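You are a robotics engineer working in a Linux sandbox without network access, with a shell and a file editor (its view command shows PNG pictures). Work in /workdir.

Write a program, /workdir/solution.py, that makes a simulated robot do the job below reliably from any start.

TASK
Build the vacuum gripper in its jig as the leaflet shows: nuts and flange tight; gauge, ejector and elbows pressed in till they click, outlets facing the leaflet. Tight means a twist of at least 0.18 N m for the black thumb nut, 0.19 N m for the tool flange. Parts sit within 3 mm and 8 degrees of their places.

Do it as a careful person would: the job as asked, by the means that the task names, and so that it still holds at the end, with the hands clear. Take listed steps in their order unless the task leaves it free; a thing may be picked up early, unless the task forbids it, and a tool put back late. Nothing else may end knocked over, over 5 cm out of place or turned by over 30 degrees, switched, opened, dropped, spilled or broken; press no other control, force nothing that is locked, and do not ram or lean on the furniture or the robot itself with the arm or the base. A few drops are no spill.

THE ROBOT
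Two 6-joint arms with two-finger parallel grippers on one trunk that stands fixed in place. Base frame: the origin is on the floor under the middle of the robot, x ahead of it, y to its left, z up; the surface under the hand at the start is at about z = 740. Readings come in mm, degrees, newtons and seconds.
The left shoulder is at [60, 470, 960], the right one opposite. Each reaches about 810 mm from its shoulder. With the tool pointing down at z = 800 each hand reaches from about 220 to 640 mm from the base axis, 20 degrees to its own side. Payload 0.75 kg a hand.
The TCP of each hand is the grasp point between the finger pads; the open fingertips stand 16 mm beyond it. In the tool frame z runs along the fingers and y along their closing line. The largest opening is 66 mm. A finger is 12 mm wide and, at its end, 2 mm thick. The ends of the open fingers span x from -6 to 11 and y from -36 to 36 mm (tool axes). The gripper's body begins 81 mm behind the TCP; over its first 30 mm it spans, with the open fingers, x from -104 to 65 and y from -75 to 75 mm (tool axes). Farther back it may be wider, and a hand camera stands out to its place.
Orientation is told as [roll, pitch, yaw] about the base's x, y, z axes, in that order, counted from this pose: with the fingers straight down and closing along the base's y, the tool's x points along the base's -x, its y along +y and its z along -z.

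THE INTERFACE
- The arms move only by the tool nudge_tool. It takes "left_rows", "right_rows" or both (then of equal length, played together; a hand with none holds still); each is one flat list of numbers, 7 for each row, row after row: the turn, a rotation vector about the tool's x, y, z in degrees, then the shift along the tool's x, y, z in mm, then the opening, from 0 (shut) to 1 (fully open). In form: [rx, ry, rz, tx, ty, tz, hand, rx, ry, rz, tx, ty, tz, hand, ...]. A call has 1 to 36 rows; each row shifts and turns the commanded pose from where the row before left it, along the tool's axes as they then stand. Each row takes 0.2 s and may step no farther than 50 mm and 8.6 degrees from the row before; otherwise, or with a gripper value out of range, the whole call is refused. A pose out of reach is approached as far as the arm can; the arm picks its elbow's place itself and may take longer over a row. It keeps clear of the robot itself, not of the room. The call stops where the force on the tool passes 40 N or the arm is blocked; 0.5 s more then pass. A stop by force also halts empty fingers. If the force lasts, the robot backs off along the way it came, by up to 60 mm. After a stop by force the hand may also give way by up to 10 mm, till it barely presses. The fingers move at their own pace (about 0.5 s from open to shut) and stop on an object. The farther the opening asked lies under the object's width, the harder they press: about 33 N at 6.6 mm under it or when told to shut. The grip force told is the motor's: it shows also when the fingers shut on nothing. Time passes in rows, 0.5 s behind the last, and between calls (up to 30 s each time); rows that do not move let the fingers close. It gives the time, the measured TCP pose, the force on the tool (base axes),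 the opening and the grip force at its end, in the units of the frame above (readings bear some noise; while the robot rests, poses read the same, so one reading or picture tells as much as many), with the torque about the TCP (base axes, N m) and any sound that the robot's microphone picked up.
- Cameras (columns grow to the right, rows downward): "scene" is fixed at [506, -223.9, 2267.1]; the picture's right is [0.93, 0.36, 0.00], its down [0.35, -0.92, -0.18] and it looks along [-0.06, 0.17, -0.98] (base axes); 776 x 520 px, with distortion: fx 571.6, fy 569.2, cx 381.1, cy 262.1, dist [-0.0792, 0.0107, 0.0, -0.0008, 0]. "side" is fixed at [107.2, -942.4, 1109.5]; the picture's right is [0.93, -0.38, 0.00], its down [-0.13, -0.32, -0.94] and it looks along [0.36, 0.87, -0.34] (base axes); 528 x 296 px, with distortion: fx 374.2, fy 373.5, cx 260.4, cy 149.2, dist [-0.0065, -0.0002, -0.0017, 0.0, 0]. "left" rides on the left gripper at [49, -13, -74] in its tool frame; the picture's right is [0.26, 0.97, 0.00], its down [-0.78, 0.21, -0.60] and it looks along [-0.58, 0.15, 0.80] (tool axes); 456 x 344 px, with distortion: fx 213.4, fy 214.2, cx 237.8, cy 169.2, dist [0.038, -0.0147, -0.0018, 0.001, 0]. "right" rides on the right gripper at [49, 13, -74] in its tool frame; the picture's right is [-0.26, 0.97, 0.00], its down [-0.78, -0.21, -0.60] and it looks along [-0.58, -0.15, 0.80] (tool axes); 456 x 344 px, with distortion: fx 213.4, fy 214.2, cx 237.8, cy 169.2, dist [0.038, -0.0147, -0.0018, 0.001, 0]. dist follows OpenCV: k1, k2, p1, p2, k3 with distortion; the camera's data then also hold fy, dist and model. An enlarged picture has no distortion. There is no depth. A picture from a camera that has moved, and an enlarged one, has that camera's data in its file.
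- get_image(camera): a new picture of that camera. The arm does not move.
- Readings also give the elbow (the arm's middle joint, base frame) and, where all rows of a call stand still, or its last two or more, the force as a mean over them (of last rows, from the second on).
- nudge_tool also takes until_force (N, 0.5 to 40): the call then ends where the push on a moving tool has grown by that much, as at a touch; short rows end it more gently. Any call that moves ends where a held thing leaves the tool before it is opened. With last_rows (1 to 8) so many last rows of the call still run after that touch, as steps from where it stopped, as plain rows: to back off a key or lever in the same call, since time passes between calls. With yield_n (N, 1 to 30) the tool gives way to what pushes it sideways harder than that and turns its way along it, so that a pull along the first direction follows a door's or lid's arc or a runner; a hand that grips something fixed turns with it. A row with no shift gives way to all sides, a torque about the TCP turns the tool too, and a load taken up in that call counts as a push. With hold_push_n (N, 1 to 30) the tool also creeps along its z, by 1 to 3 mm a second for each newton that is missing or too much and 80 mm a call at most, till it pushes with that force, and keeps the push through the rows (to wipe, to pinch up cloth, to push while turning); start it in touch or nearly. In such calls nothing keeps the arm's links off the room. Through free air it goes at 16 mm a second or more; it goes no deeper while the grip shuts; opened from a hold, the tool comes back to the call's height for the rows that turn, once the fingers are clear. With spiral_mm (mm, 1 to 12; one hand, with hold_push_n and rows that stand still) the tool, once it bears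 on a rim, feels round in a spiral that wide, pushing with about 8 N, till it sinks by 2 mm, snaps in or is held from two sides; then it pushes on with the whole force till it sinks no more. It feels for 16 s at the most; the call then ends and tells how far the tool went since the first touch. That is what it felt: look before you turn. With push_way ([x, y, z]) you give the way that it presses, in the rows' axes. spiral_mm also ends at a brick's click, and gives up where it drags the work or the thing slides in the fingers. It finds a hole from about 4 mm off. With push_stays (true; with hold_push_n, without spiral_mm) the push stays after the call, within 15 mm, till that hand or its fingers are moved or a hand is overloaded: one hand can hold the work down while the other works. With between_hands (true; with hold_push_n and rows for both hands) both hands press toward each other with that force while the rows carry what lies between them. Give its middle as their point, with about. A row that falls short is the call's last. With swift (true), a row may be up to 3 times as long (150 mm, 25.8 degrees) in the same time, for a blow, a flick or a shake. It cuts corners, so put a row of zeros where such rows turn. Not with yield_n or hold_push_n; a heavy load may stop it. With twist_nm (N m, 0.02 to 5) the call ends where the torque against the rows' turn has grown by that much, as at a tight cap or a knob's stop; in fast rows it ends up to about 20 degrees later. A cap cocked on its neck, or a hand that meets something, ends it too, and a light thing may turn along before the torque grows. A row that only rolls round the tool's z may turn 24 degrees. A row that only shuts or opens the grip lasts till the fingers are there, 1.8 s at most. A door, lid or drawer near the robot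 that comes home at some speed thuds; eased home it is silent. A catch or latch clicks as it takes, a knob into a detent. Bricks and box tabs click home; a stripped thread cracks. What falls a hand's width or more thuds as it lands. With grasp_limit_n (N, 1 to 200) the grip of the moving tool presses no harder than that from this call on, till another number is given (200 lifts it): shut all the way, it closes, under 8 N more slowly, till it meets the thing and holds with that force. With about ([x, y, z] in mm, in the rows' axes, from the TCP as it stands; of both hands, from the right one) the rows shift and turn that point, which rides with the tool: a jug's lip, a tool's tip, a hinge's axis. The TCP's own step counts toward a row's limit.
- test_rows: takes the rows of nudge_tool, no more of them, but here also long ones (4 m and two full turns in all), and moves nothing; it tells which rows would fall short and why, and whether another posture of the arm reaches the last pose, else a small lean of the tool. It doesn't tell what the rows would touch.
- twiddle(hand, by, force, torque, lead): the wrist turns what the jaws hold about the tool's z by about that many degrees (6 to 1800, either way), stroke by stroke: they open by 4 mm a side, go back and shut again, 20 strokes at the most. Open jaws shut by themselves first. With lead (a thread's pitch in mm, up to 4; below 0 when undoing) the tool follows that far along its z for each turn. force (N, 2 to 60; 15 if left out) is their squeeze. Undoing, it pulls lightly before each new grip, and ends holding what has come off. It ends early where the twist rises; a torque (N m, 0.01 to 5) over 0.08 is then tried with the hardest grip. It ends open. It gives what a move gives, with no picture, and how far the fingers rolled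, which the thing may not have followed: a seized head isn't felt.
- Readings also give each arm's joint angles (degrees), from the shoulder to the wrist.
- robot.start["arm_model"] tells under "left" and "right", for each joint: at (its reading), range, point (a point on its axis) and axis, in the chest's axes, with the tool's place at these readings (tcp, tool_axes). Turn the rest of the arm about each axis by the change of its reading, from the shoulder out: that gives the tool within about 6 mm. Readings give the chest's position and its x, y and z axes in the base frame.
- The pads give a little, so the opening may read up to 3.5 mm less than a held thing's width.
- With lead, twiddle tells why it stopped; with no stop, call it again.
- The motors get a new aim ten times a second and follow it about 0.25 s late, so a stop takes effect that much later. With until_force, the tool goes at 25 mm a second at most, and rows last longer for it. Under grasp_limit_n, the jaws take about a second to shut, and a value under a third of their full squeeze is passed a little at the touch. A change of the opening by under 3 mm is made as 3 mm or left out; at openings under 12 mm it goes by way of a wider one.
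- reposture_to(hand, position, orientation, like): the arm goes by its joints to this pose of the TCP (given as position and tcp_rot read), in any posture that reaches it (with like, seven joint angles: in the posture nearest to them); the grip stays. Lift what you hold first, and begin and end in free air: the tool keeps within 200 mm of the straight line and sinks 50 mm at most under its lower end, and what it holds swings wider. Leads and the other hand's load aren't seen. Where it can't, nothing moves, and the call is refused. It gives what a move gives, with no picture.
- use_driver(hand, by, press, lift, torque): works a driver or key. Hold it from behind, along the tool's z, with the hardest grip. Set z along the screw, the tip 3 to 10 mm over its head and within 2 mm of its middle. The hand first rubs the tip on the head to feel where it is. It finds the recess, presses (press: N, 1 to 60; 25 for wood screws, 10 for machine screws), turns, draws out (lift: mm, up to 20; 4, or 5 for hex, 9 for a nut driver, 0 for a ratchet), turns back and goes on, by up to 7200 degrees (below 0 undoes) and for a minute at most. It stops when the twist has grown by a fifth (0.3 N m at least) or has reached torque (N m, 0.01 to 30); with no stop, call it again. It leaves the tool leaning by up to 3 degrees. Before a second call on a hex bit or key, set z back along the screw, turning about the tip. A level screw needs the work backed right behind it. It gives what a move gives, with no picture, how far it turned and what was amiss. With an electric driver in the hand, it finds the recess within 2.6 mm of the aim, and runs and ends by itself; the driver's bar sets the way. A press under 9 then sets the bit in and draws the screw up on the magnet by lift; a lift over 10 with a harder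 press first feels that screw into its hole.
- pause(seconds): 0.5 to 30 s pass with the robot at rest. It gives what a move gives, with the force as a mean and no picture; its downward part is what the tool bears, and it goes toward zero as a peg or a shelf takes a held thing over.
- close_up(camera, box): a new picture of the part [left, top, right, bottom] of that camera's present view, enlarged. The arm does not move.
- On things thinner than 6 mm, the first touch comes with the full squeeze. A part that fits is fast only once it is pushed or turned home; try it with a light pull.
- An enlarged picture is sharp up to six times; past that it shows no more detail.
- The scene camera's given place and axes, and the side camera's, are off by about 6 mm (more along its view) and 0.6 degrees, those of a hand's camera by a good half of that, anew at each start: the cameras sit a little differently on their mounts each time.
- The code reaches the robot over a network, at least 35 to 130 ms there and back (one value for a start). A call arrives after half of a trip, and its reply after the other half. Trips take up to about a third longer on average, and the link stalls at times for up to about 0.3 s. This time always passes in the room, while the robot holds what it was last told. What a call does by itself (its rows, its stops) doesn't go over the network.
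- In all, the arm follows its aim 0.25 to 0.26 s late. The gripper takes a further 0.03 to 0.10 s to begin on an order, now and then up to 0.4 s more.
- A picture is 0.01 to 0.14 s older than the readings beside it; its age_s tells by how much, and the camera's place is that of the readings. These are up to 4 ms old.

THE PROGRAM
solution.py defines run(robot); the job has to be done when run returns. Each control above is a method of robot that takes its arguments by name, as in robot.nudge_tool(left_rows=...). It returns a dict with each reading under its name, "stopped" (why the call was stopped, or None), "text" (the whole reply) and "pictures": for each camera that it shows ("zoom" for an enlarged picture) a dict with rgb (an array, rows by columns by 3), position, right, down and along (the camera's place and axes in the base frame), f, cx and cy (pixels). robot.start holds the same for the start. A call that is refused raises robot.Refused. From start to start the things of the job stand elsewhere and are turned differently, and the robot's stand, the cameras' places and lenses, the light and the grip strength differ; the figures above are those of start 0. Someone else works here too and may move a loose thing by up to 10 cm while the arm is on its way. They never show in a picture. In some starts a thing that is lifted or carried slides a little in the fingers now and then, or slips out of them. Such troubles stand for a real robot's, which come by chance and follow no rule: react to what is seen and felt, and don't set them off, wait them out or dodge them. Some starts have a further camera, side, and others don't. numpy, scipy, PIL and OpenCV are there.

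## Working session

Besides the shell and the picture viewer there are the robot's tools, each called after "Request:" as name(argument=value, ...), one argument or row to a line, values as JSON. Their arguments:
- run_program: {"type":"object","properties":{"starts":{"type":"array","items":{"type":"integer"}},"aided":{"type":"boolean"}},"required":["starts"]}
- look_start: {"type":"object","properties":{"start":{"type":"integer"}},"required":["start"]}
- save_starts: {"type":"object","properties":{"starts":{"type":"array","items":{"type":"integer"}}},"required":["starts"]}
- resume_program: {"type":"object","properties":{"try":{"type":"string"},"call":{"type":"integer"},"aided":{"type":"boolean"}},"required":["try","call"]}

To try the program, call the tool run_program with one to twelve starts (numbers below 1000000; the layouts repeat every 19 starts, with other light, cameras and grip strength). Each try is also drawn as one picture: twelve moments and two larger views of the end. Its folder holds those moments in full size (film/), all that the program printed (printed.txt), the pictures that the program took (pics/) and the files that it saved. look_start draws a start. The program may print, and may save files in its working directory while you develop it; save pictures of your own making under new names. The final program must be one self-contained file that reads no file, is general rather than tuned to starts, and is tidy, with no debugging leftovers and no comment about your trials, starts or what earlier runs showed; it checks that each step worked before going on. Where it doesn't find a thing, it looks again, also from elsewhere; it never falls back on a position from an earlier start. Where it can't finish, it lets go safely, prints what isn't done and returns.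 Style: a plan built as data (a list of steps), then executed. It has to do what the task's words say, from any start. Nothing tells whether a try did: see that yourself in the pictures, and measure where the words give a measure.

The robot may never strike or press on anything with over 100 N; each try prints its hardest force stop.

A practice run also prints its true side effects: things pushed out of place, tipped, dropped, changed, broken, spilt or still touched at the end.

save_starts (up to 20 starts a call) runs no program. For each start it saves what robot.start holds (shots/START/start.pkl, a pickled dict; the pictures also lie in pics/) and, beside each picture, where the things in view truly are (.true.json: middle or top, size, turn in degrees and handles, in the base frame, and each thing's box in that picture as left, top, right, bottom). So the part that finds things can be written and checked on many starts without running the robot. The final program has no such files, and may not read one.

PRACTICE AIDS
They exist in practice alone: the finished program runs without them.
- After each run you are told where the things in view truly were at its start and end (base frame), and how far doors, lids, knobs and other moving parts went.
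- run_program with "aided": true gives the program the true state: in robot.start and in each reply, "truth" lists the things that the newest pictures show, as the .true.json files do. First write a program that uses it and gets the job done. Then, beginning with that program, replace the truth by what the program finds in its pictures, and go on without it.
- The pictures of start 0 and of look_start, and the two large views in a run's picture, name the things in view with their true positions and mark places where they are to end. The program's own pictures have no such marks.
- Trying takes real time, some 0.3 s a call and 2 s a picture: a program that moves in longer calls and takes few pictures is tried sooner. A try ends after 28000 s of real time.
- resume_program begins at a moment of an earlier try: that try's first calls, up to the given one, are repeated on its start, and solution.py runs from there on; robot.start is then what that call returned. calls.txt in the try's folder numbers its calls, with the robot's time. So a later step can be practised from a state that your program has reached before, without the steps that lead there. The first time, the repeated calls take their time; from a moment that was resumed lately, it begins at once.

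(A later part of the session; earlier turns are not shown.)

```bash
cd /workdir; cat src/f_planner.py src/h_routes.py; awk '/^STEP 19/,/^STEP 29/' runs/044_start218/out.txt | cut -c1-250 | head -12
```

```text
# ---------------------------------------------------------------------------- grasps and regrasps

@dataclass(eq=False)
class Grasp:
    """The hand's pose in a part's frame, the part's width between the fingers and a cost for a poor hold."""
    hand: np.ndarray
    width: float
    cost: float = 0.0

    def opening(self, spare):
        return min(self.width + spare, OPEN)


def fan(centre, way, width, depth, leans, cost=0.0, rolls=(0,), frame=np.eye(4)):
    """Grasps from above that lean about a closing line, level or rolled, and whose fingertips pass the centre by depth."""
    lines = frame @ shift(*centre) @ turn('z', way) @ turn('x', rolls)
    return [Grasp(line @ turn('y', lean) @ DOWN @ shift(*[0, 0, depth] - TIP), width, cost) for line in lines for lean in leans]


def both_ways(centre, way, *rest):
    return fan(centre, way, *rest) + fan(centre, way + 180, *rest)


def from_the_sides(x, z, way, width, depth, cost, rolls=(0,)):
    """Grasps of a fitting that lies on either side."""
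    return [grasp for side in (-1, 1)
            for grasp in both_ways((x, side * z, 0), way, width, depth, LEANS[:9], cost, rolls, turn('x', side * 90))]


def across_the_bar(y, cost):
    """Grasps across the bar: square on, or askew to reach farther or keep off a neighbour."""
    leans = LEANS[:7] + (-40, 40)
    return both_ways((0, y, 10), 90, 40, 3, leans, cost) + both_ways((0, y, 12.5), 90, 42, 3, leans, cost + 0.7, (-12, 12))


LEANS = (0, -12, 12, -22, 22, -33, 33, -45, 45, -56, 56)
SIDEWAYS = [side * lean for lean in (32, 40, 48, 56, 70, 80, 90, 100, 112, 124, 135) for side in (-1, 1)]
LYING = (-90, -70, 70, 90)
UPENDING = LYING + (-135, -124, 124, 135, -160, 160, 180)
GRASPS = {
    'plunger': [grasp for way in range(0, 90, 15) for grasp in fan((0, 0, 72), way, 10, 3, LEANS)]
               + fan((0, 0, 50), 0, 10, 3, LYING + (-105, 105)),
    'spring': fan((0, 0, 18), 0, 20.6, 3, LEANS + LYING),
    'nut': (fan((-2, 0, 8.5), 0, 27.5, 2, LEANS[:1]) + fan((0, 0, 9), 0, 27.5, 2, LEANS[1:])
            + fan((0, 0, 8), 0, 27.5, 1, LYING) + fan((0, 0, 6), 0, 27.5, 1, (-129, 129, 180))),
    'flange': fan((-2, 0, 45), 0, 50, 3, LEANS[:1]) + fan((0, 0, 46), 0, 50, 3, LEANS[1:]) + fan((0, 0, 26), 0, 26, 3, UPENDING),
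    'gauge': fan((0, 0, 36), 0, 40, 3, LEANS + UPENDING),
    'ejector': (both_ways((0, 0, 28), 0, 20, 4, LEANS + UPENDING) + both_ways((11, 0, 28), 90, 58, 3, SIDEWAYS, 0.3)
                + from_the_sides(-13, 26, 0, 28, 3, 0.3) + from_the_sides(13, 26, 0, 28, 3, 0.3)
                + from_the_sides(29, 28, 0, 14, 3, 0.8, (0, -15, 15))),
    'elbow': (both_ways((0, 0, 27), 0, 18, 3, LEANS) + both_ways((8.5, 0, 29), 90, 35, 2, SIDEWAYS, 0.3)
              + from_the_sides(17, 29, 0, 15, 3, 0.6, (0, -15, 15)) + from_the_sides(0, 15, 90, 18, 2.5, 0.5, (0, -20, 20))
              + from_the_sides(0, 19, 0, 38, 2, 1.0)),
    'bar': across_the_bar(0, 0.0) + across_the_bar(-18, 1.0) + across_the_bar(18, 1.0),
}


def feasible(kind, grasps):
    """The grasps in which the open gripper is clear of the part itself."""
    part = Thing(kind, SHAPES[kind], np.eye(4))
    return [grasp for grasp in grasps if clearance(*Arm.balls([grasp.hand], grasp.opening(7)), [part]) > 1]


GRASPS = {kind: feasible(kind, grasps) for kind, grasps in GRASPS.items()}
END_GRASPS = feasible('bar', [grasp for y in (-160, -112, -67, 67, 112, 160) for grasp in across_the_bar(y, 0.0)])
HOVER, HOP_COST = 55.0, 2.5


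@dataclass
class Hop:
    """One carry: an arm takes the part, as it is at start, by a grasp and sets it down at end."""
    arm: Arm
    grasp: Grasp
    start: np.ndarray
    end: np.ndarray
    last: bool


def on_the_bar(T):
    return T[..., 2, 3] > 60


def approach(hand, rise):
    """Poses of the hand on its way down, in along its fingers and up."""
    ways = (0, 0), (0, 12), (0, 30), (0, HOVER), (30, HOVER), (65, HOVER), (15, 0), (45, 0), (rise, 0)
    return np.array([shift(z=up) @ hand @ shift(z=-back) for up, back in ways])


class Stations:
    """The cost of holding a part at each of some places, for each of its like turns, each grasp and each arm.

    Collisions are only looked for where a route would use a hold.
    """

    def __init__(self, kind, places, arms, things, rise=45.0, costs=0.0, grasps=None):
        self.grasps, self.things, self.rise, self.arms = grasps or GRASPS[kind], things, rise, arms
        self.poses = np.array(places)[:, None] @ turn('z', np.arange(FOLDS[kind]) * 360 / FOLDS[kind])
        hands = self.poses[:, :, None] @ np.array([grasp.hand for grasp in self.grasps])
        self.costs = np.full(hands.shape[:3] + (len(arms),), np.inf)
        self.checked = np.zeros(hands.shape[:3], bool)
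        slopes = hands[..., 2, :3]
        usable = (slopes[..., 2] < -0.54) & (abs(slopes[..., 1]) < 0.45) & (slopes @ TIP + hands[..., 2, 3] > 3)
        lean = np.degrees(np.arccos(np.clip(-slopes[..., 2], -1, 1)))
        gaze = np.degrees(np.arccos(np.clip(slopes @ [0.5, 0.0, -0.86], -1, 1)))
        basic = 0.5 * (lean / 45) ** 2 + 6 * slopes[..., 1] ** 2 + (np.maximum(gaze - 55, 0) / 25) ** 2
        basic += np.reshape(costs, (-1, 1, 1)) + [grasp.cost for grasp in self.grasps]
        hands = hands[usable]
        for index, arm in enumerate(arms):
            strains = [strain(arm.joints_for(T)) for T in (hands, hands @ shift(z=-HOVER), shift(z=rise) @ hands)]
            tried = sum((norm(hands[:, :3, 3] - T[:3, 3]) < 40) & ((hands * T)[:, :3, :3].sum((1, 2)) > 2.85) for T in arm.mishaps)
            self.costs[..., index][usable] = basic[usable] + np.max(strains, 0) + tried
        self.least = self.costs.min(1)

    def confirm(self, place, grasp, side):
        """Tells whether the cheapest hold of this sort keeps its cost; gives the part's pose for it as well."""
        like = self.costs[place, :, grasp, side].argmin()
        entry, T = (place, like, grasp), self.poses[place, like]
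        if self.checked[entry]:
            return True, T
        hands, opening = approach(T @ self.grasps[grasp].hand, self.rise), self.grasps[grasp].opening(7)
        centres, radii = Arm.balls(hands, opening)
        gap = min(clearance(centres, radii, self.things, 14.0), 3 * (centres[:, 2] - radii).min())
        gaps = np.array([min(gap, 4 + arm.body_room(arm.joints_for(hands), opening)) for arm in self.arms])
        extra = np.where(gaps < 1.5, np.inf, 3 * (1 - gaps / 14) ** 3)
        self.checked[entry], self.costs[entry] = True, self.costs[entry] + extra
        self.least[place] = self.costs[place].min(0)
        return extra[side] == 0, T


def cheapest_route(start, goal, relays, aside):
    """The cheapest list of (stations, place, grasp, arm), two for each carry, with its cost."""
    holding = start.least[0]
    trail = [(holding, None)]
    for hop in range(5 if relays else 0):
        arriving = (relays.least + holding).reshape(len(relays.least), -1)
        arriving[on_the_bar(relays.poses[:, 0]) & aside & (hop == 0)] = np.inf
        leaving = relays.least + arriving.min(1)[:, None, None] + HOP_COST
        holding = leaving.min(0)
        trail.append((holding, (leaving.argmin(0), arriving.argmin(1))))
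    totals = np.array([goal.least + holding for holding, _ in trail])
    totals[:int(aside)] = np.inf
    hops, place, *hold = np.unravel_index(totals.argmin(), totals.shape)
    route = [(goal, place, *hold)]
    for _, (places, holds) in trail[hops:0:-1]:
        place = places[tuple(hold)]
        route.append((relays, place, *hold))
        hold = np.unravel_index(holds[place], holding.shape)
        route.append((relays, place, *hold))
    return [(start, 0, *hold)] + route[::-1], totals.min()


def find_route(start, goal, relays=None, aside=False):
    """The cheapest route that is free of collisions, as a list of hops, with its cost. If aside, it first goes to the bench."""
    while True:
        route, cost = cheapest_route(start, goal, relays, aside)
        if cost == np.inf:
            return [], cost
        results = [stations.confirm(*hold) for stations, *hold in route]
        if all(kept for kept, _ in results):
            return [Hop(start.arms[route[k][3]], start.grasps[route[k][2]], results[k][1], results[k + 1][1], k + 2 == len(route))
                    for k in range(0, len(route), 2)], cost


def cheapest_place(stations, side):
    """The best pose on the bench, if any, for a part that an arm holds in the stations' only grasp."""
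    while stations:
        costs = np.where(on_the_bar(stations.poses[:, 0]), np.inf, stations.least[:, 0, side])
        if costs.min() == np.inf:
            break
        kept, T = stations.confirm(costs.argmin(), 0, side)
        if kept:
            return T
    return None

# ---------------------------------------------------------------------------- finding ways for the parts

class Router(Cell):
    """Plans how each part gets to its place."""

    def bench_at(self, step, part):
        """The things, besides the part, that will stand on the bench when its step comes."""
        index = PLACINGS.index(step)
        gone = {earlier.kind for earlier in PLACINGS[:index]} - {step.kind}
        return [thing for thing in self.besides(part, *self.placed.values()) if thing.kind not in gone] + self.foreseen(PLACINGS[:index])

    def lanes(self):
        """The bar, as long as it is loose, slid along its length to either side."""
        return [bar.at(bar.T @ shift(y=y)) for bar in self.loose('bar') for y in (-380, 380)]

    def relays(self, part, step, things, grasps=None):
        """The places where a part can be set down for a new grip."""
        kind, shape = part.kind, part.shape
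        usual = RESTS[kind][:2 if kind in ('ejector', 'elbow') else 1]
        upended = all(abs(part.T[2, :3] @ rest[2, :3] - 1) > 0.15 for rest in usual)
        rests = [(rest, 1.0 if kind in ('flange', 'gauge') else 0.0) for rest in usual]
        if upended and kind != 'bar':
            present = np.argmax([part.T[2, :3] @ rest[2, :3] for rest in RESTS[kind]])
            rests += [(RESTS[kind][k], 2.0) for k in {1, present} if k >= len(usual)]
        if grasps:
            hanging = pose(part.T[:3, :3])
            rests.append((shift(z=-carry(hanging, shape.corners)[:, 2].min()) @ hanging, 4.0))
        obstacles = things + self.foreseen(other for other in PLACINGS if other not in self.placed)
        obstacles += [] if kind == 'bar' else self.lanes()
        reach = np.array([20.0 if kind == 'bar' else norm(carry(usual[0], shape.corners)[:, :2]).max()])
        spots = [np.array([x, y, 0.0]) for x in range(230, 620, 32) for y in range(-450, 451, 45) if x > self.near_edge + 55]
        gaps = [clearance(spot[None] + 6 * UP, reach, obstacles, 70.0) for spot in spots]
        places = [(shift(*spot) @ turn('z', yaw) @ rest, cost + (1 - gap / 70) ** 2 + norm(spot - self.jig.T[:3, 3]) / 2000)
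                  for spot, gap in zip(spots, gaps) if gap > 14 for rest, cost in rests
                  for yaw in range(0, 360 // FOLDS[kind] if abs(rest[2, 2]) > 0.9 else 360, 30)]
        if kind == 'bar':
            places = [(T, cost) for T, cost in places
                      if gap_between(part.at(T), things, 16) > 15 and carry(T, shape.corners)[:, 0].min() > self.near_edge]
        if kind in ('ejector', 'elbow'):
            ports = [self.goal(later) @ shift(z=SEATS[kind].loose) @ turn('z', yaw)
                     for later in PLACINGS[PLACINGS.index(step):] for yaw in range(0, 360, 20)]
            places += [(T, 1.0) for T in ports if gap_between(part.at(T), [thing for thing in things if thing.kind != 'bar'], 7) > 6]
        return Stations(kind, [T for T, _ in places], self.arms, things, 45.0, [cost for _, cost in places], grasps) if places else None

    def route(self, parts, step, around=None, aside=False):
        """The cheapest way for one of these parts to the step's place: its cost, the part and the hops."""
        seat, starts, options = SEATS[step.kind], [], []
        for part in parts:
            start = Stations(part.kind, [part.T], self.arms, self.besides(part) if around is None else around)
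            goal = Stations(part.kind, [shift(z=seat.loose + seat.fall) @ self.goal(step)], self.arms, self.bench_at(step, part),
                            seat.entry + 25 - seat.loose - seat.fall)
            starts.append((part, start, goal))
            hops, cost = find_route(start, goal, aside=aside)
            options.append((cost, part, hops))
        if min(cost for cost, _, _ in options) > HOP_COST + 0.3:
            for part, start, goal in starts:
                relays = self.relays(part, step, list({*self.besides(part), *self.bench_at(step, part)}))
                hops, cost = find_route(start, goal, relays, aside)
                options.append((cost, part, hops))
        return min(options, key=lambda option: option[0])

    def hold_for(self, part):
        """The best way to take hold of a part where it is."""
        holds = Stations(part.kind, [part.T], self.arms, self.besides(part))
        hops = find_route(holds, holds)[0]
        if not hops:
            raise Trouble(f'no hand can get at the {part.kind}')
        return hops[0]

    def slide(self, bar, step):
        """The cheapest way for the bar that begins with pulls along its length: its cost and these pulls."""
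        others, ends = self.besides(bar), []
        for way in (-50, 50):
            along = (bar.at(bar.T @ shift(y=way * k)) for k in range(1, 9))
            ends += itertools.takewhile(lambda end: gap_between(end, others, 10) > 4 and abs(end.T[1, 3]) < 500, along)
        if not ends:
            return np.inf, []
        onward = [self.route([end], step, others)[0] + norm(end.middle - bar.middle) / 400 for end in ends]
        start, relays, goal = (Stations('bar', [end.T for end in places], self.arms, others, 20.0, costs, END_GRASPS)
                               for places, costs in (([bar], 0.0), (ends, 0.0), (ends, onward)))
        hops, cost = find_route(start, goal, relays)
        return cost + HOP_COST, hops

STEP 19 place the flange at +0 mm  call 1403 t 2171 real 2452 cpu 78
  hop c1403 flange right g8 lean 45/45 from [ 701. -141.    0.] to [496.  24.  81.] yaw -148
    #112 measure flange 0.00 n0 [ 0.  0.  0.  0.  0. -0.]
    #113 measure flange 0.00 n0 [ 0.  0.  0.  0.  0. -0.]
!!! place the flange at +0 mm: the flange is not where it was ['transfer', 'reach_for', 'measure'] call 1407
  survey c1420 jig(496,24) hol(526,-330) lea(843,149) gau(405,-98) eje(336,-450/89) fla(650,-85/179) elb(633,-457/89) elb(340,-356/90)
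!!! place the flange at +0 mm: no hand can take the flange to its place ['perform', 'place'] call 1420
  survey c1431 jig(496,24) hol(526,-330) lea(843,149) gau(405,-98) eje(336,-450/89) fla(650,-85/179) elb(633,-457/89) elb(340,-356/90)
!!! place the flange at +0 mm: no hand can take the flange to its place ['perform', 'place'] call 1431
  survey c1442 jig(496,24) hol(526,-330) lea(843,149) gau(405,-98) eje(336,-450/89) fla(650,-85/179) elb(633,-457/89) elb(340,-356/90)
!!! place the flange at +0 mm: no hand can take the flange to its place ['perform', 'place'] call 1442
  survey c1453 jig(496,24) hol(526,-330) lea(843,149) gau(405,-98) eje(336,-450/89) fla(650,-85/179) elb(633,-457/90) elb(340,-356/90)
```

```bash
cd /workdir; cat src/d_survey.py; cat dev/reg.py; ls runs/044_start218 runs/044_start136
```

```text
# ---------------------------------------------------------------------------- the map from the scene camera

AREA = (150.0, 950.0), (-740.0, 740.0)
GRAIN = 0.7


def overhead(eye, rgb=None):
    """A view straight down from that place that covers the working area."""
    (near, far), (right, left) = AREA
    if rgb is None:
        rgb = np.zeros((int((far - near) / GRAIN), int((left - right) / GRAIN), 3), np.uint8)
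    axes = np.array([[0, -1, 0], [-1, 0, 0], [0, 0, -1]])
    return View(rgb, pose(axes, eye), [eye[2] / GRAIN] * 2, ((left - eye[1]) / GRAIN, (far - eye[0]) / GRAIN))


def stitch(tiles):
    """Joins enlarged pictures of one camera into an overhead view."""
    view = overhead(tiles[0].eye)
    total, weights = np.zeros(view.rgb.shape, np.float32), np.zeros(view.rgb.shape[:2], np.float32)
    for tile in tiles:
        corners = np.array([[0, 0], [1, 0], [1, 1], [0, 1]]) * (tile.size - 1)
        warp = cv2.getPerspectiveTransform(np.float32(corners), np.float32(view.project(tile.on_plane(corners))))
        ramps = [np.minimum(np.arange(n), np.arange(n)[::-1]) for n in tile.size]
        weight = cv2.warpPerspective(np.float32(np.minimum(ramps[0], ramps[1][:, None])), warp, view.size)
        total += cv2.warpPerspective(tile.rgb, warp, view.size) * weight[..., None]
        weights += weight
    view.rgb = np.uint8(total / np.maximum(weights, 1e-3)[..., None] + 0.5)
    middle = view.sample(view.project([(x, y, 0) for x in range(280, 680, 10) for y in range(-560, 560, 10)]), view.rgb)
    view.balance(np.median(middle[middle.any(1)], 0))
    return view


def scan(robot):
    """Takes enlarged scene pictures over the whole working area and joins them."""
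    scene = View.of(robot.start['pictures']['scene'])
    grid = [(x, y, 0) for x in np.linspace(*AREA[0], 30) for y in np.linspace(*AREA[1], 50)]
    pixels = scene.project(grid)
    pixels = pixels[scene.holds(pixels, 0)]
    size = scene.size / np.clip(1 / (GRAIN * scene.scale(np.array([450.0, 0, 0]))), 2, 6)
    low, high = np.maximum(pixels.min(0) - 4, 0), np.minimum(pixels.max(0) + 4, scene.size)
    starts = [np.linspace(a, b - s, int(np.ceil((b - a - s) / (0.92 * s))) + 1) for a, b, s in zip(low, high, size)]
    tiles = []
    for corner in itertools.product(*starts):
        if (abs(pixels - corner - size / 2) < size / 2).all(1).any():
            window = [float(value) for value in (*corner, *(corner + size))]
            tiles.append(View.of(robot.close_up(camera='scene', box=window)['pictures']['zoom']))
    return stitch(tiles)


def blanked(view, things):
    """The view, blacked out where it shows these things."""
    grid = np.stack(np.meshgrid(*(np.arange(2, n, 4) for n in view.size)), -1)
    covered = cv2.dilate(np.uint8(render(view, things, grid)[1] >= 0), np.ones((5, 5)))
    view.rgb = view.rgb * (cv2.resize(covered, view.size, interpolation=cv2.INTER_NEAREST) == 0)[..., None]
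    return view


def render(view, things, pixels):
    _, colour, owner = cast(view.eye, view.rays(pixels), things)
    return view.expect(colour).reshape(pixels.shape[:2] + (3,)), owner.reshape(pixels.shape[:2])


def find_large(view, kind, yaws, known, centre=(480, 0)):
    """Finds a large flat thing anywhere in an overhead view by its whole look."""
    step, shape = 5, SHAPES[kind]
    image = cv2.resize(view.tones, None, fx=1 / step, fy=1 / step, interpolation=cv2.INTER_AREA)
    for thing in known:
        covered = cv2.convexHull(np.int32(view.project(carry(thing.T, thing.shape.corners)) / step))
        cv2.fillConvexPoly(image, covered, tone(BEIGE).tolist())
    image = np.clip(image - tone(BEIGE), -70, 70)
    margin, found = 40, []
    image = cv2.copyMakeBorder(image, *[margin] * 4, cv2.BORDER_CONSTANT)
    for yaw in yaws:
        thing = Thing(kind, shape, shift(*centre) @ turn('z', yaw))
        corners = view.project(carry(thing.T, shape.corners))
        low, high = corners.min(0) - 4 * step, corners.max(0) + 4 * step
        grid = np.stack(np.meshgrid(*(np.arange(a, b, step / 2) for a, b in zip(low, high))), -1)
        look = cv2.resize(render(view, [thing], grid)[0], None, fx=0.5, fy=0.5, interpolation=cv2.INTER_AREA)
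        look = np.clip(look - tone(BEIGE), -70, 70)
        mask = cv2.dilate(np.float32(norm(look) > 5), np.ones((7, 7)))
        product = cv2.matchTemplate(image, look, cv2.TM_CCORR)
        power = cv2.matchTemplate((image ** 2).sum(-1), mask, cv2.TM_CCORR) + 100 * mask.sum()
        _, likeness, _, corner = cv2.minMaxLoc(product / np.sqrt(power * (look ** 2).sum()))
        moved = (np.array(corner) - margin + 0.25) * step - low
        way = np.diff(view.on_plane([low, low + moved], shape.middle[2]), axis=0)[0]
        found.append((likeness, thing.at(shift(*way) @ thing.T)))
    fits = []
    for _, thing in sorted(found, key=lambda item: -item[0])[:3]:
        fits.append(track([view], thing, known, (10, 10, 0.01, 0.01, 0.01, 5), reach=12))
        fits[-1] = track([view], thing.at(fits[-1].T), known, (3, 3, 0.01, 0.01, 0.01, 2))
    best = max(fits, key=lambda fit: fit.share * fit.count)
    return Thing(kind, shape, best.T), best


def find_bar(view, known):
    """Finds the bar and tells its ends apart by the two coloured rings."""
    bar, fit = find_large(view, 'bar', range(0, 360, 4), known)
    rings = [view.sample(view.project(carry(bar.T @ shift(0, y, 20), drum(20, (0, 0.1), BLUE).corners)))[:, 2].mean()
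             for y in (90, -90)]
    return bar.at(bar.T @ turn('z', 0 if rings[0] > rings[1] else 180)), fit


# Each colour, with the most glare that is expected on it.
PALETTE = {BEIGE: 0.0, BLACK: 0.45, DARK: 0.3, GREY: 0.3, LIGHT: 0.2, WHITE: 0.2, METAL: 0.2, GREEN: 0.35,
           BLUE: 0.3, ORANGE: 0.5, BRASS: 0.7, NAVY: 0.2, BROWN: 0.3}
# In glare, little but its bolt holes shows of the flange from afar.
DRILLED = Shape(*SHAPES['flange'].solids, *(spot(5.6, 52, BLACK, at) for at in itertools.product((-12.4, 12.4), repeat=2)))


def find_bench(bare):
    """The mask of the bench top, from that of its bare patches."""
    rim = max(cv2.findContours(bare, cv2.RETR_EXTERNAL, cv2.CHAIN_APPROX_SIMPLE)[0], key=cv2.contourArea)
    bench = cv2.fillConvexPoly(np.zeros(bare.shape, np.uint8), cv2.convexHull(rim), 1)
    bench[int(np.median([np.flatnonzero(column)[-1] for column in bare.T if column.any()])):] = 0
    return cv2.erode(bench, np.ones((5, 5))) > 0


class Survey:
    """Explains an overhead view, thing by thing. costs tells for each colour how badly it fits each pixel."""

    def __init__(self, view, bench=None):
        self.view = view
        small = cv2.resize(view.rgb, None, fx=0.5, fy=0.5, interpolation=cv2.INTER_AREA)
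        seen = cv2.erode(np.uint8(small.max(-1) > 0), np.ones((5, 5))) > 0
        ratios = small * view.gain / BEIGE
        bare = (np.ptp(ratios, axis=-1) < 0.11 * ratios.mean(-1)) & (abs(ratios.mean(-1) - 0.9) < 0.35)
        bare = cv2.morphologyEx(np.uint8(bare), cv2.MORPH_OPEN, np.ones((11, 11)))
        self.bench = (find_bench(bare) if bench is None else bench) & seen
        light = cv2.blur(ratios.mean(-1) * bare, (91, 91)) + 1e-3
        light /= cv2.blur(np.float32(bare), (91, 91)) + 1e-3
        levels = np.minimum(small * view.gain / light[..., None] // 5, 63).astype(int)
        levels, index = np.unique(levels.reshape(-1, 3) @ [4096, 64, 1], return_inverse=True)
        tones = tone(np.stack([levels // 4096, levels // 64 % 64, levels % 64], -1) * 5 + 2.5) * [0.6, 1, 1]
        self.costs = {}
        for colour, most in PALETTE.items():
            least, shades = np.full(len(levels), 30.0), np.arange(0.45, 1.21 if np.ptp(colour) > 100 else 1.06, 0.05)
            for shade, glare in itertools.product(shades, np.linspace(0, most, 10)):
                look = view.expect(shade * np.array(colour) + 255 * glare) * [0.6, 1, 1]
                least = np.minimum(least, norm(tones - look) + 15 * glare + 12 * abs(shade - 1))
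            self.costs[colour] = np.float32(least[index].reshape(bare.shape))
        self.unexplained = self.costs[BEIGE] * self.bench
        self.things = []

    def paint(self, thing, corner=(0, 0), size=None):
        """For each colour of a thing, a mask of where it shows."""
        colours = list({solid.colour: 0 for solid in thing.shape.solids})
        canvas = np.zeros(self.bench.shape if size is None else size[::-1], np.uint8)
        for solid in sorted(thing.shape.solids, key=lambda solid: carry(thing.T, solid.corners)[:, 2].max()):
            pixels = (self.view.project(carry(thing.T, solid.corners)) - 0.5) / 2 - corner
            cv2.fillConvexPoly(canvas, cv2.convexHull(np.int32(16 * pixels + 0.5)), 1 + colours.index(solid.colour), shift=4)
        return {colour: canvas == 1 + k for k, colour in enumerate(colours)}

    def accept(self, thing, margin=3):
        """Adds a thing; its pixels are explained from now on."""
        self.things.append(thing)
        for colour, mask in self.paint(thing).items():
            mask = cv2.dilate(np.uint8(mask), np.ones((margin, margin))) > 0
            self.unexplained[mask] = np.minimum(self.unexplained, self.costs[colour] * (thing.kind != 'leaflet'))[mask]

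    def find_leaflet(self):
        """The wedge that covers the most of what is not bench, beyond the work."""
        foreign = cv2.morphologyEx(np.uint8(self.unexplained > 20), cv2.MORPH_CLOSE, np.ones((5, 5)))
        merit = cv2.resize(np.float32(foreign - 0.5) * self.bench, None, fx=0.25, fy=0.25, interpolation=cv2.INTER_AREA)
        margin, best = 60, (-np.inf, None)
        merit = cv2.copyMakeBorder(merit, *[margin] * 4, cv2.BORDER_CONSTANT)
        place = np.array([700.0, 0.0, 0.0])
        for yaws in (range(-45, 46, 5), range(-45, 46), range(-45, 46)):
            best = -np.inf, None
            for yaw in yaws:
                leaflet = Thing('leaflet', SHAPES['leaflet'], shift(*place) @ turn('z', yaw))
                pixels = self.view.project(carry(leaflet.T, leaflet.shape.corners)) / 8
                low = pixels.min(0)
                wedge = cv2.fillConvexPoly(np.zeros(np.int32(np.ptp(pixels, axis=0))[::-1] + 2, np.float32),
                                           cv2.convexHull(np.int32(pixels - low + 0.5)), 1)
                _, covered, _, corner = cv2.minMaxLoc(cv2.matchTemplate(merit, wedge, cv2.TM_CCORR))
                way = np.diff(self.view.on_plane([8 * low, 8 * (np.array(corner) - margin + 0.5)]), axis=0)[0]
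                best = max(best, (covered, leaflet.at(shift(*way) @ leaflet.T)), key=lambda item: item[0])
            place = best[1].T[:3, 3]
        return best[1]

    def match(self, thing, reach):
        """Slides a thing by up to reach pixels to where it explains the most; gives that gain and the thing there."""
        pixels = (self.view.project(carry(thing.T, thing.shape.corners)) - 0.5) / 2
        corner = np.int32(pixels.min(0)) - 1
        size = np.int32(pixels.max(0)) + 2 - corner
        centre = [float(value) for value in corner + (size - 1) / 2]
        window = lambda image: cv2.getRectSubPix(image, (size + 2 * reach).tolist(), centre)
        gain = sum(cv2.matchTemplate(window(self.unexplained) - window(self.costs[colour]), np.float32(mask), cv2.TM_CCORR)
                   for colour, mask in self.paint(thing, corner, size).items())
        _, best, _, at = cv2.minMaxLoc(gain)
        way = np.diff(self.view.on_plane([2 * corner, 2 * (corner + at - reach)], thing.middle[2]), axis=0)[0]
        return best, thing.at(shift(*way) @ thing.T)

    def candidates(self, kind, count):
        """The likeliest poses for parts of a kind."""
        shape, fold = (DRILLED, 4) if kind == 'flange' else (SHAPES[kind], FOLDS[kind])
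        masks, found = self.paint(Thing(kind, shape, shift(450) @ RESTS[kind][0])), []
        hints = sum(np.sqrt(mask.sum()) * cv2.GaussianBlur(np.maximum(self.unexplained - self.costs[colour] - 4, 0), (0, 0), 7)
                    for colour, mask in masks.items())
        for _ in range(count + 4):
            pixel = cv2.minMaxLoc(hints)[3]
            cv2.circle(hints, pixel, 20, 0, -1)
            place = self.view.on_plane([2 * np.array(pixel)], 15)[0] * [1, 1, 0]
            for rest in RESTS[kind]:
                tried = [self.match(Thing(kind, shape, shift(*place) @ turn('z', yaw) @ rest), 16)
                         for yaw in range(0, 360 // fold if abs(rest[2, 2]) > 0.99 else 360, 15)]
                found += [thing for gain, thing in sorted(tried, key=lambda item: -item[0])[:2] if gain > 0]
        return found

    def find_parts(self, wanted):
        """Finds up to so many parts of each kind, the plainest first."""
        pool, wanted = [], dict(wanted)
        for kind, count in wanted.items():
            for thing in self.candidates(kind, count) if count else []:
                fit = track([self.view], thing, self.things, (2, 2, 0.01, 0.01, 0.01, 6), search=5, reach=3)
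                usual = abs(thing.T[2, 2] - RESTS[kind][0][2, 2]) < 0.1
                if fit.share > 0.35:
                    pool.append((fit.share * (1.0 if usual else 0.85), thing.at(fit.T)))
        found = []
        while pool:
            merits = [share ** 2 * (self.match(thing, 1)[0] + 500 * share) for share, thing in pool]
            if max(merits) < 300:
                break
            share, part = pool[int(np.argmax(merits))]
            self.accept(part)
            part.shape = SHAPES[part.kind]
            found.append(part)
            wanted[part.kind] -= 1
            pool = [item for item in pool if wanted[item[1].kind] and norm(item[1].middle[:2] - part.middle[:2]) > 17]
        return found + (self.find_parts(wanted) if found else [])


def bedded(part, plates):
    """The part as it comes to rest, tipped if need be, on the bench and on these flat things."""
    dots = np.vstack([np.linspace(a, b, int(norm(b - a) / 2.5) + 2) for a, b in part.shape.edge_ends])
    tips = np.array(list(itertools.product(range(-40, 41, 4), repeat=2)))
    centre = carry(part.T, part.shape.skin.mean(0))
    poses = shift(*centre) @ turn('x', tips[:, 0]) @ turn('y', tips[:, 1]) @ shift(*-centre) @ part.T
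    points = np.array([carry(T, dots) for T in poses])
    lifts = -points[..., 2]
    for plate in plates:
        *half, height = plate.shape.solids[0].corners.max(0)
        lifts = np.where((abs(carry(inverse(plate.T), points)[..., :2]) < half).all(-1), height - points[..., 2], lifts)
    best = (lifts.max(1) + 0.02 * norm(tips)).argmin()
    return shift(z=lifts[best].max()) @ poses[best]


def gap_between(thing, others, limit):
    points = carry(thing.T, thing.shape.skin)
    return clearance(points, np.zeros(len(points)), others, limit)


def is_round(thing):
    """Whether a turn about the vertical leaves the thing alike."""
    return FOLDS.get(thing.kind) == 24 and abs(thing.T[2, 2]) > 0.9

import sys;sys.path.insert(0,'/workdir/dev')
from sv import *
import dv
# usage: reg.py tag part(0/1)
runs=sorted(os.path.basename(r) for r in glob.glob('/workdir/runs/03[678]_start*')+glob.glob('/workdir/runs/04*_start*') if glob.glob(r+'/pics/010_zoom.png'))
out={}
for run in runs[int(sys.argv[2])::2]:
    f='/tmp/reg/%s.pkl'%run
    if not os.path.exists(f):
        v=first_scan(run);s=prepared(v);os.makedirs('/tmp/reg',exist_ok=True);pickle.dump((v,[(t.kind,t.T) for t in s.things]),open(f,'wb'))
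    v,known=pickle.load(open(f,'rb'));s=Survey(v)
    for k,T in known: s.accept(Thing(k,SHAPES[k],T),15 if k=='leaflet' else 7)
    w=dict(COUNTS);w.pop('bar');u=s.unexplained.copy();P=s.find_parts(w);s.unexplained=u
    out[run]=[(p.kind,p.T,track([v],p,[o for o in s.things if o is not p],(1,1,.01,.01,.01,2)).share,s.match(p,0)[0]/sum(m.sum() for m in s.paint(p).values())) for p in P]
pickle.dump(out,open('/tmp/reg/out_%s_%s.pkl'%tuple(sys.argv[1:3]),'wb'))
runs/044_start136:
calls.txt
ck0.pkl
ck1.pkl
ck10.pkl
ck11.pkl
ck12.pkl
ck13.pkl
ck14.pkl
ck15.pkl
ck16.pkl
ck17.pkl
ck18.pkl
ck19.pkl
ck2.pkl
ck29.pkl
ck3.pkl
ck4.pkl
ck5.pkl
ck6.pkl
ck7.pkl
ck8.pkl
ck9.pkl
film
film.png
hscan3879.pkl
hscan3881.pkl
hscan3883.pkl
hscan3885.pkl
hscan3889.pkl
hscan3891.pkl
hscan3893.pkl
hscan3895.pkl
hscan3917.pkl
hscan3919.pkl
hscan3921.pkl
hscan3923.pkl
hscan3927.pkl
hscan3929.pkl
hscan3931.pkl
hscan3933.pkl
hscan3955.pkl
hscan3957.pkl
hscan3959.pkl
hscan3961.pkl
hscan3965.pkl
hscan3967.pkl
hscan3969.pkl
hscan3971.pkl
hscan3993.pkl
hscan3995.pkl
hscan3997.pkl
hscan3999.pkl
hscan4003.pkl
hscan4005.pkl
hscan4007.pkl
hscan4009.pkl
hscan4031.pkl
hscan4033.pkl
hscan4035.pkl
hscan4037.pkl
hscan4041.pkl
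hscan4043.pkl
hscan4045.pkl
hscan4047.pkl
hscan4069.pkl
hscan4071.pkl
hscan4073.pkl
hscan4075.pkl
hscan4079.pkl
hscan4081.pkl
hscan4083.pkl
hscan4085.pkl
hscan4107.pkl
hscan4109.pkl
hscan4111.pkl
hscan4113.pkl
hscan4117.pkl
hscan4119.pkl
hscan4121.pkl
hscan4123.pkl
out.txt
ov
pics
printed.txt
scan1054.pkl
scan1559.pkl
scan1996.pkl
scan21.pkl
scan2427.pkl
scan2885.pkl
scan3352.pkl
scan3558.pkl
scan3600.pkl
scan3876.pkl
scan3914.pkl
scan3952.pkl
scan3990.pkl
scan4028.pkl
scan4066.pkl
scan4104.pkl
scan579.pkl
scan827.pkl
solution.py
start.pkl
trace.pkl

runs/044_start218:
calls.txt
ck0.pkl
ck1.pkl
ck10.pkl
ck11.pkl
ck12.pkl
ck13.pkl
ck14.pkl
ck15.pkl
ck16.pkl
ck17.pkl
ck18.pkl
ck19.pkl
ck2.pkl
ck29.pkl
ck3.pkl
ck4.pkl
ck5.pkl
ck6.pkl
ck7.pkl
ck8.pkl
ck9.pkl
film
film.png
out.txt
ov
pics
printed.txt
scan1420.pkl
scan1431.pkl
scan1442.pkl
scan1453.pkl
scan1464.pkl
scan1475.pkl
scan1486.pkl
scan15.pkl
solution.py
start.pkl
trace.pkl
```

```bash
cd /workdir; awk '/^STEP 15/,/^STEP 29/' runs/044_start136/out.txt | grep -v "inspect\|held\|stopped in" | cut -c1-200 | awk 'BEGIN{n=0} /insert left/{n++; if(n>3 && n%8) next} {print}' | head -120
```

```text
STEP 15 place the nut at -135 mm  call 1016 t 1561 real 1661 cpu 101
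  hop c1016 nut right g2 lean 12/12 from [ 237. -345.    0.] to [412. -53.  97.] yaw -89
    #106 measure nut 0.74 n231 [ 1.2  6.5  2.2  0.  -0.1 -0. ]
    #107 measure nut 0.81 n232 [-0.2  0.2  1.9  2.1  0.6 -0. ]
    lower c1027 n4 take left -1.0 [ 0.1  0.1  1.  -0.   0.3  0.1] F[-1.5  0.   3.4] M[-0.11  0.07 -0.07] w41.1
  DROP nut from [ 247. -331.  158.] call 1031
    [1032 nudge_tool] heard: thud
!!! place the nut at -135 mm: dropped ['transfer', 'bring', 'travel'] call 1033
  survey c1054 jig(411,82) hol(433,-268) lea(769,29) gau(280,-255) eje(274,-59/90) fla(271,-181) elb(597,-198/89) elb(503,-401/90) nut(294,88) nut(197,-337)
  hop c1054 nut right g3 lean 22/22 from [294.  89.   0.] to [412. -53.  97.] yaw 60
    #109 measure nut 0.65 n229 [ 0.4 -0.2  1.3 -0.2 -0.1  0. ]
    #110 measure nut 0.76 n238 [-2.5 -1.6  1.3 -4.3  7.6 -0. ]
    lower c1064 n5 take left -2.6 [-0.1  0.5  2.6 -0.  -0.6  0.1] F[-2.1 -6.1  2.7] M[ 0.08 -0.06 -0.04] w42.0
    #117 locate work 0.77 n57 [-0.4 -0.   0.3  0.3  0.5 -0. ]
    lower c1096 n14 insert left -0.9 [ 0.5  1.2  0.9  0.5 -0.4 -0.4] F[-7.5 -7.2  1.4] M[ 0.1  -0.14  0.08] w26.9
    lower c1115 n18 set_down left 112.7 [  -0.6   -0.9 -112.7   -0.     0.    -0.1] F[-2.6 -3.5  7.7] M[-0.07  0.04  0.03] w26.9
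  hop c1118 nut right g6 lean 33/33 from [ 198. -338.    0.] to [412. -53.  97.] yaw -104
    #118 measure nut 0.76 n220 [ 2.5  5.4  1.7 -0.  -0.2 -0. ]
    lower c1125 n4 take left 0.4 [-0.4 -0.3 -0.4  0.3  0.8  0.1] F[-0.4 -0.4  4.1] M[-0.02  0.14  0.02] w41.8
    #121 locate work 0.99 n80 [ 0.1 -0.1 -0.2 -0.  -0.  -0.1]
    lower c1142 n8 insert left 12.9 [  0.2  -0.1 -12.9  -0.2   0.1  -0. ] F[-4.3 -4.6  7.5] M[-0.07  0.13  0.  ] w26.4
    lower c1154 n8 insert left 13.0 [ -0.3  -1.  -13.   -0.1   0.1  -0.2] F[-6.  -5.4  8.6] M[-0.02  0.05  0.06] w26.4
    lower c1231 n9 insert left 13.3 [ -0.5  -0.9 -13.3  -0.1  -0.1   0.1] F[-5.3 -4.1  7.7] M[0.06 0.05 0.12] w26.2
    lower c1357 n8 insert left 13.1 [ -0.9  -0.1 -13.1  -0.3  -0.1   0.3] F[-2.9 -2.3  8.3] M[-0.06  0.01 -0.08] w26.2
    lower c1489 n8 insert left 14.0 [ -1.   -0.9 -14.   -0.6   0.1  -0. ] F[-3.3 -3.5  6.1] M[0.04 0.16 0.1 ] w26.0
!!! place the nut at -135 mm: the nut does not go in ['place', 'transfer', 'insert'] call 1508
    lower c1533 n23 set_down left 125.0 [  -0.7   -0.7 -125.    -0.5    0.1   -0.3] F[-4.3 -3.8  8.2] M[ 0.   -0.14 -0.08] w26.0
    #182 locate work 0.93 n242 [1.2 0.3 0.3 0.1 0.1 0.3]
    #183 examine nut 0.16 n230 [-1.8 -2.3  6.4  1.5 -0.9 -0. ]
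    #184 examine nut 0.15 n238 [-0.4 -0.5  0.7 -0.5  0.7  0. ]
    #185 examine nut 0.13 n233 [ 1.6  0.3 -2.1 -2.2  3.2  0. ]
  survey c1559 jig(411,82) hol(433,-268) lea(769,29) gau(280,-255) eje(272,-56/90) fla(271,-181) elb(597,-198/89) nut(290,-111) elb(503,-401/90)
  hop c1559 nut right g1 lean 12/12 from [ 291. -112.    0.] to [412. -53.  97.] yaw 75
    #186 measure nut 0.80 n221 [ 0.2  2.5  1.8  0.2  0.  -0. ]
    lower c1572 n4 take left -1.2 [ 0.8  1.4  1.2 -0.3  0.5 -0.1] F[-4.6 -4.6  3.1] M[-0.05  0.12  0.04] w42.0
    #189 locate work 0.73 n60 [ 1.4 -0.3  0.4 -0.1  0.4  0.2]
    lower c1689 n11 insert left 13.0 [ -1.4  -1.6 -13.   -0.1  -0.   -0.2] F[-5.2 -4.8  5.9] M[ 0.   -0.07  0.03] w26.4
    lower c1807 n10 insert left 12.8 [ -0.3  -1.1 -12.8  -0.1   0.4   0. ] F[3.  2.8 9.3] M[-0.24  0.14  0.02] w26.2
    lower c1929 n7 insert left 13.0 [ -2.   -1.  -13.   -0.5   0.3   0.3] F[3.  2.1 9.2] M[-0.31  0.04  0.16] w26.2
!!! place the nut at -135 mm: the nut does not go in ['place', 'transfer', 'insert'] call 1951
    lower c1971 n17 set_down left 7.3 [-0.7 -1.7 -7.3 -0.7 -0.2 -0. ] F[-2.1 -2.5  6.3] M[ 0.16 -0.09 -0.04] w26.2
    #214 locate work 0.89 n108 [ 1.8  0.5  0.3 -0.2  0.4  0.2]
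    #215 examine nut 0.14 n221 [-2.6 -1.7  6.3  0.4 -0.6 -0. ]
    #216 examine nut 0.14 n236 [ 2.   0.  -3.7  2.   2.1 -0. ]
    #217 examine nut 0.12 n238 [ 1.3 -1.2 -1.3  0.7  2.8 -0. ]
  survey c1996 jig(411,82) hol(433,-268) lea(769,29) gau(280,-255) eje(272,-56/90) fla(271,-181) elb(597,-198/89) elb(503,-401/90) nut(296,92)
  hop c1996 nut right g3 lean 22/22 from [297.  92.   0.] to [412. -53.  97.] yaw 45
    #218 measure nut 0.87 n226 [-0.1 -0.1  1.7  0.1  0.1  0. ]
    lower c2010 n5 take left -3.1 [0.7 2.6 3.1 0.6 0.2 0.3] F[-3.7 -9.6  2.2] M[ 0.11 -0.12  0.04] w42.0
    #221 locate work 0.82 n77 [1.4 0.3 0.4 0.1 0.4 0.4]
    lower c2122 n12 insert left 13.0 [ -1.   -0.7 -13.   -0.2   0.    0. ] F[ 1.6  2.8 10.2] M[-0.21  0.11 -0.04] w26.2
    lower c2238 n7 insert left 12.9 [ -0.9  -1.5 -12.9  -0.3   0.5   0.2] F[1.  1.6 9.2] M[-0.14  0.21 -0.07] w26.2
    lower c2364 n10 insert left 12.6 [ -0.9  -0.9 -12.6  -0.3   0.1  -0.1] F[0.1 0.3 7.3] M[-0.17  0.03  0.06] w26.2
!!! place the nut at -135 mm: the nut does not go in ['place', 'transfer', 'insert'] call 2380
    lower c2401 n18 set_down left 6.9 [-1.3 -1.8 -6.9 -0.5 -0.3 -0.2] F[-2.7 -8.   6.6] M[-0.14 -0.01 -0.03] w26.2
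    #246 locate work 0.90 n150 [ 2.2  0.1 -0.3  0.3  0.4  0.5]
    #247 examine nut 0.17 n238 [ 1.1 -0.8 -1.2 -0.7 -0.2  0. ]
    #248 examine nut 0.12 n237 [ 1.4 -0.9 -1.8  1.6  0.9 -0. ]
    #249 examine nut 0.14 n237 [ 0.2 -0.9 -1.3  0.6  2.   0. ]
  survey c2427 jig(411,82) hol(433,-268) lea(769,29) gau(280,-255) eje(272,-56/90) fla(271,-181) elb(597,-198/89) elb(503,-401/89) nut(297,92)
  hop c2427 nut right g3 lean 22/22 from [298.  92.   0.] to [412. -53.  97.] yaw 15
    #250 measure nut 0.82 n231 [-0.1 -0.1  1.6  0.1 -0.   0. ]
    lower c2438 n5 take left -1.3 [0.9 0.3 1.3 0.5 0.3 0.2] F[-2.3 -5.4  2.8] M[-0.16  0.01  0.08] w42.0
    #253 locate work 0.80 n116 [ 2.   0.4 -0.2  0.2  0.4  0.6]
    lower c2552 n9 insert left 13.4 [ -0.5  -1.3 -13.4  -0.1   0.5   0.1] F[ 0.  -0.2  6.5] M[-0.08  0.1  -0.06] w26.2
    lower c2675 n9 insert left 13.4 [ -0.8  -0.2 -13.4  -0.1   0.5  -0.3] F[1.4 3.5 9.7] M[-0.21  0.17  0.06] w26.2
    lower c2813 n11 insert left 13.3 [ -1.7  -1.5 -13.3  -0.2   0.2   0.3] F[2.6 4.4 8. ] M[-0.2   0.13  0.09] w26.2
!!! place the nut at -135 mm: the nut does not go in ['place', 'transfer', 'insert'] call 2837
    lower c2859 n19 set_down left 6.9 [-1.3 -1.5 -6.9 -0.1  0.6  0.2] F[-0.2 -0.3  5.6] M[-0.15  0.03  0.02] w26.2
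    #278 locate work 0.96 n263 [ 1.9 -0.7  0.  -0.   0.1  0.4]
    #279 examine nut 0.13 n216 [ 0.4 -0.2  0.7  0.8 -1.6 -0. ]
    #280 examine nut 0.17 n227 [-0.   1.2 -4.9 -4.7  0.4  0. ]
    #281 examine nut 0.13 n222 [-0.  -0.1  0.  -0.6 -0.1  0. ]
  survey c2885 jig(411,82) hol(433,-268) lea(769,29) gau(280,-255) eje(272,-56/90) fla(271,-181) elb(597,-198/89) elb(503,-401/90) nut(297,92)
  hop c2885 nut right g3 lean 22/22 from [298.  92.   0.] to [412. -53.  97.] yaw 105
    #282 measure nut 0.85 n231 [ 0.   0.1  1.7  0.1  0.2 -0. ]
    lower c2899 n5 take left -0.7 [0.5 1.  0.7 0.2 0.3 0.4] F[-1.8 -4.3  2.5] M[ 0.07 -0.03  0.1 ] w42.0
    #285 locate work 0.93 n182 [ 1.6 -1.1  0.2  0.1  0.3  0.5]
    lower c3013 n10 insert left 12.8 [ -0.6  -0.4 -12.8  -0.4  -0.1  -0.1] F[-3.5 -3.5  8.5] M[-0.06 -0.11 -0.11] w26.2
    lower c3151 n9 insert left 12.7 [ -0.   -0.4 -12.7  -0.5  -0.2   0. ] F[3.9 4.  9.8] M[-0.24  0.24  0.01] w26.2
    lower c3283 n13 insert left 13.1 [ -1.4  -1.7 -13.1  -0.5  -0.1   0.1] F[1.4 0.1 7.3] M[-0.2   0.2   0.05] w26.2
!!! place the nut at -135 mm: the nut does not go in ['place', 'transfer', 'insert'] call 3304
    lower c3326 n19 set_down left 7.1 [-1.2 -3.  -7.1 -0.5  1.4  0.4] F[2.1 6.9 8.1] M[-0.23  0.11  0.08] w26.2
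    #310 locate work 0.96 n214 [ 1.5 -0.2 -0.4  0.1  0.2  0.4]
    #311 examine nut 0.86 n224 [-0.9 -0.9 -7.9 -0.1 -0.7 -0. ]
    #312 examine nut 0.87 n221 [ -0.8  -0.9 -13.7  -0.2  -0.9  -0. ]
    #313 examine nut 0.86 n221 [ -0.8  -1.  -19.4  -0.2  -1.   -0. ]
  survey c3352 jig(411,82) nut(410,-53) hol(433,-268) lea(769,29) gau(280,-255) eje(272,-56/90) fla(271,-181) elb(597,-198/89) elb(503,-401/89) nut(295,93)
  hop c3352 nut right g2 lean 13/12 from [411. -54.  89.] to [412. -53.  97.] yaw -179
    #314 measure nut 0.87 n254 [ 1.   0.2  0.1 -0.  -0.   0. ]
    lower c3361 n3 take left 0.0 [-1.  -1.4 -0.   0.1  0.4  0.1] F[2.4 2.7 1.6] M[-0.07  0.13  0.02] w42.0
    #315 locate work 0.93 n54 [ 0.9 -0.1 -0.2  0.2  0.3  0.4]
    lower c3393 n18 set_down left 5.5 [-0.3 -0.1 -5.5 -0.8  0.  -0.1] F[-9.8 -1.9  8.3] M[-0.02  0.2   0.03] w26.5
  hop c3396 nut right g3 lean 22/22 from [296.  93.   0.] to [412. -53.  97.] yaw -14
    #316 measure nut 0.86 n220 [-0.1 -0.   1.6  0.1  0.   0. ]
    lower c3410 n5 take left -2.9 [0.9 0.8 2.9 0.5 0.4 0. ] F[ -6.  -11.2   1.7] M[ 0.13 -0.05  0.02] w41.5
    #319 locate work 0.89 n114 [ 1.7  0.3 -0.2 -0.2  0.3  0.2]
    #320 locate work 0.89 n114 [ 1.7 -0.  -0.8  0.   0.4  0.2]
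    #321 examine nut 0.88 n229 [-1.1  0.2  1.2  0.7 -0.1 -0. ]
STEP 16 tighten the nut at -135 mm  call 3437 t 3738 real 5430 cpu 194
    #322 locate work 0.98 n91 [ 1.3 -0.1 -0.1  0.4 -0.1  0.5]
    screw right 0 305.0 togo -24 free 0.12 237:0.15 67:0.09 237:0.14 67:0.13 237:0.13 67:0.15 237:0.10 67:0.09 233:0.10 36:0.12 34:0.11 46s:-0.12 0.34 0.42
    #323 locate work 0.93 n90 [ 0.2 -0.7 -0.3  0.5 -0.3  0.1]
    #324 locate work 0.94 n90 [ 0.1 -0.8 -0.6  0.5 -0.1  0.1]
    #325 examine nut 0.82 n218 [-0.7 -0.3  1.9 -0.6  0.6  0. ]
STEP 17 place the nut at +135 mm  call 3523 t 3961 real 5760 cpu 196
  hop c3523 nut right g16 lean 51/39 from [ 614. -315.   14.] to [262. 173.  14.] yaw -135
    #326 measure nut 0.79 n185 [-0.3 -3.6 -0.8 -1.5  1.2  0. ]
    lower c3533 n4 take left 0.3 [ 0.5 -1.6 -0.3  0.1  0.  -0.2] F[-4.  -0.3  3.4] M[-0.15  0.03 -0.12] w42.0
  survey c3558 jig(411,82) hol(433,-268) lea(769,29) gau(280,-255) eje(272,-56/90) fla(271,-181) elb(597,-198/89) elb(503,-401/90) nut(629,-166)
  hop c3558 nut right g3 lean 22/22 from [ 629. -167.    0.] to [262.  90.   0.] yaw 90
    #327 measure nut 0.65 n229 [-2.6  1.  -0.4 -0.2  0.2 -0. ]
    #328 measure nut 0.71 n230 [-0.7 -0.6 -0.5 -4.5  5.2 -0. ]
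    lower c3571 n5 take left -1.2 [0.5 0.1 1.2 0.3 0.1 0.1] F[2.6 1.3 2.1] M[-0.13  0.1   0.13] w42.0
  DROP nut from [ 622. -167.  104.] call 3575
    [3576 nudge_tool] heard: thud
!!! place the nut at +135 mm: dropped ['transfer', 'bring', 'travel'] call 3577
  survey c3600 jig(411,82) hol(433,-268) lea(769,29) gau(280,-255) eje(272,-56/90) fla(271,-181) elb(597,-198/89) nut(623,-166) elb(503,-401/90)
  hop c3600 nut right g3 lean 22/22 from [ 624. -166.    0.] to [262.  90.   0.] yaw 119
    #332 measure nut 0.67 n230 [-2.3  1.  -0.5 -0.2  0.2 -0. ]
```

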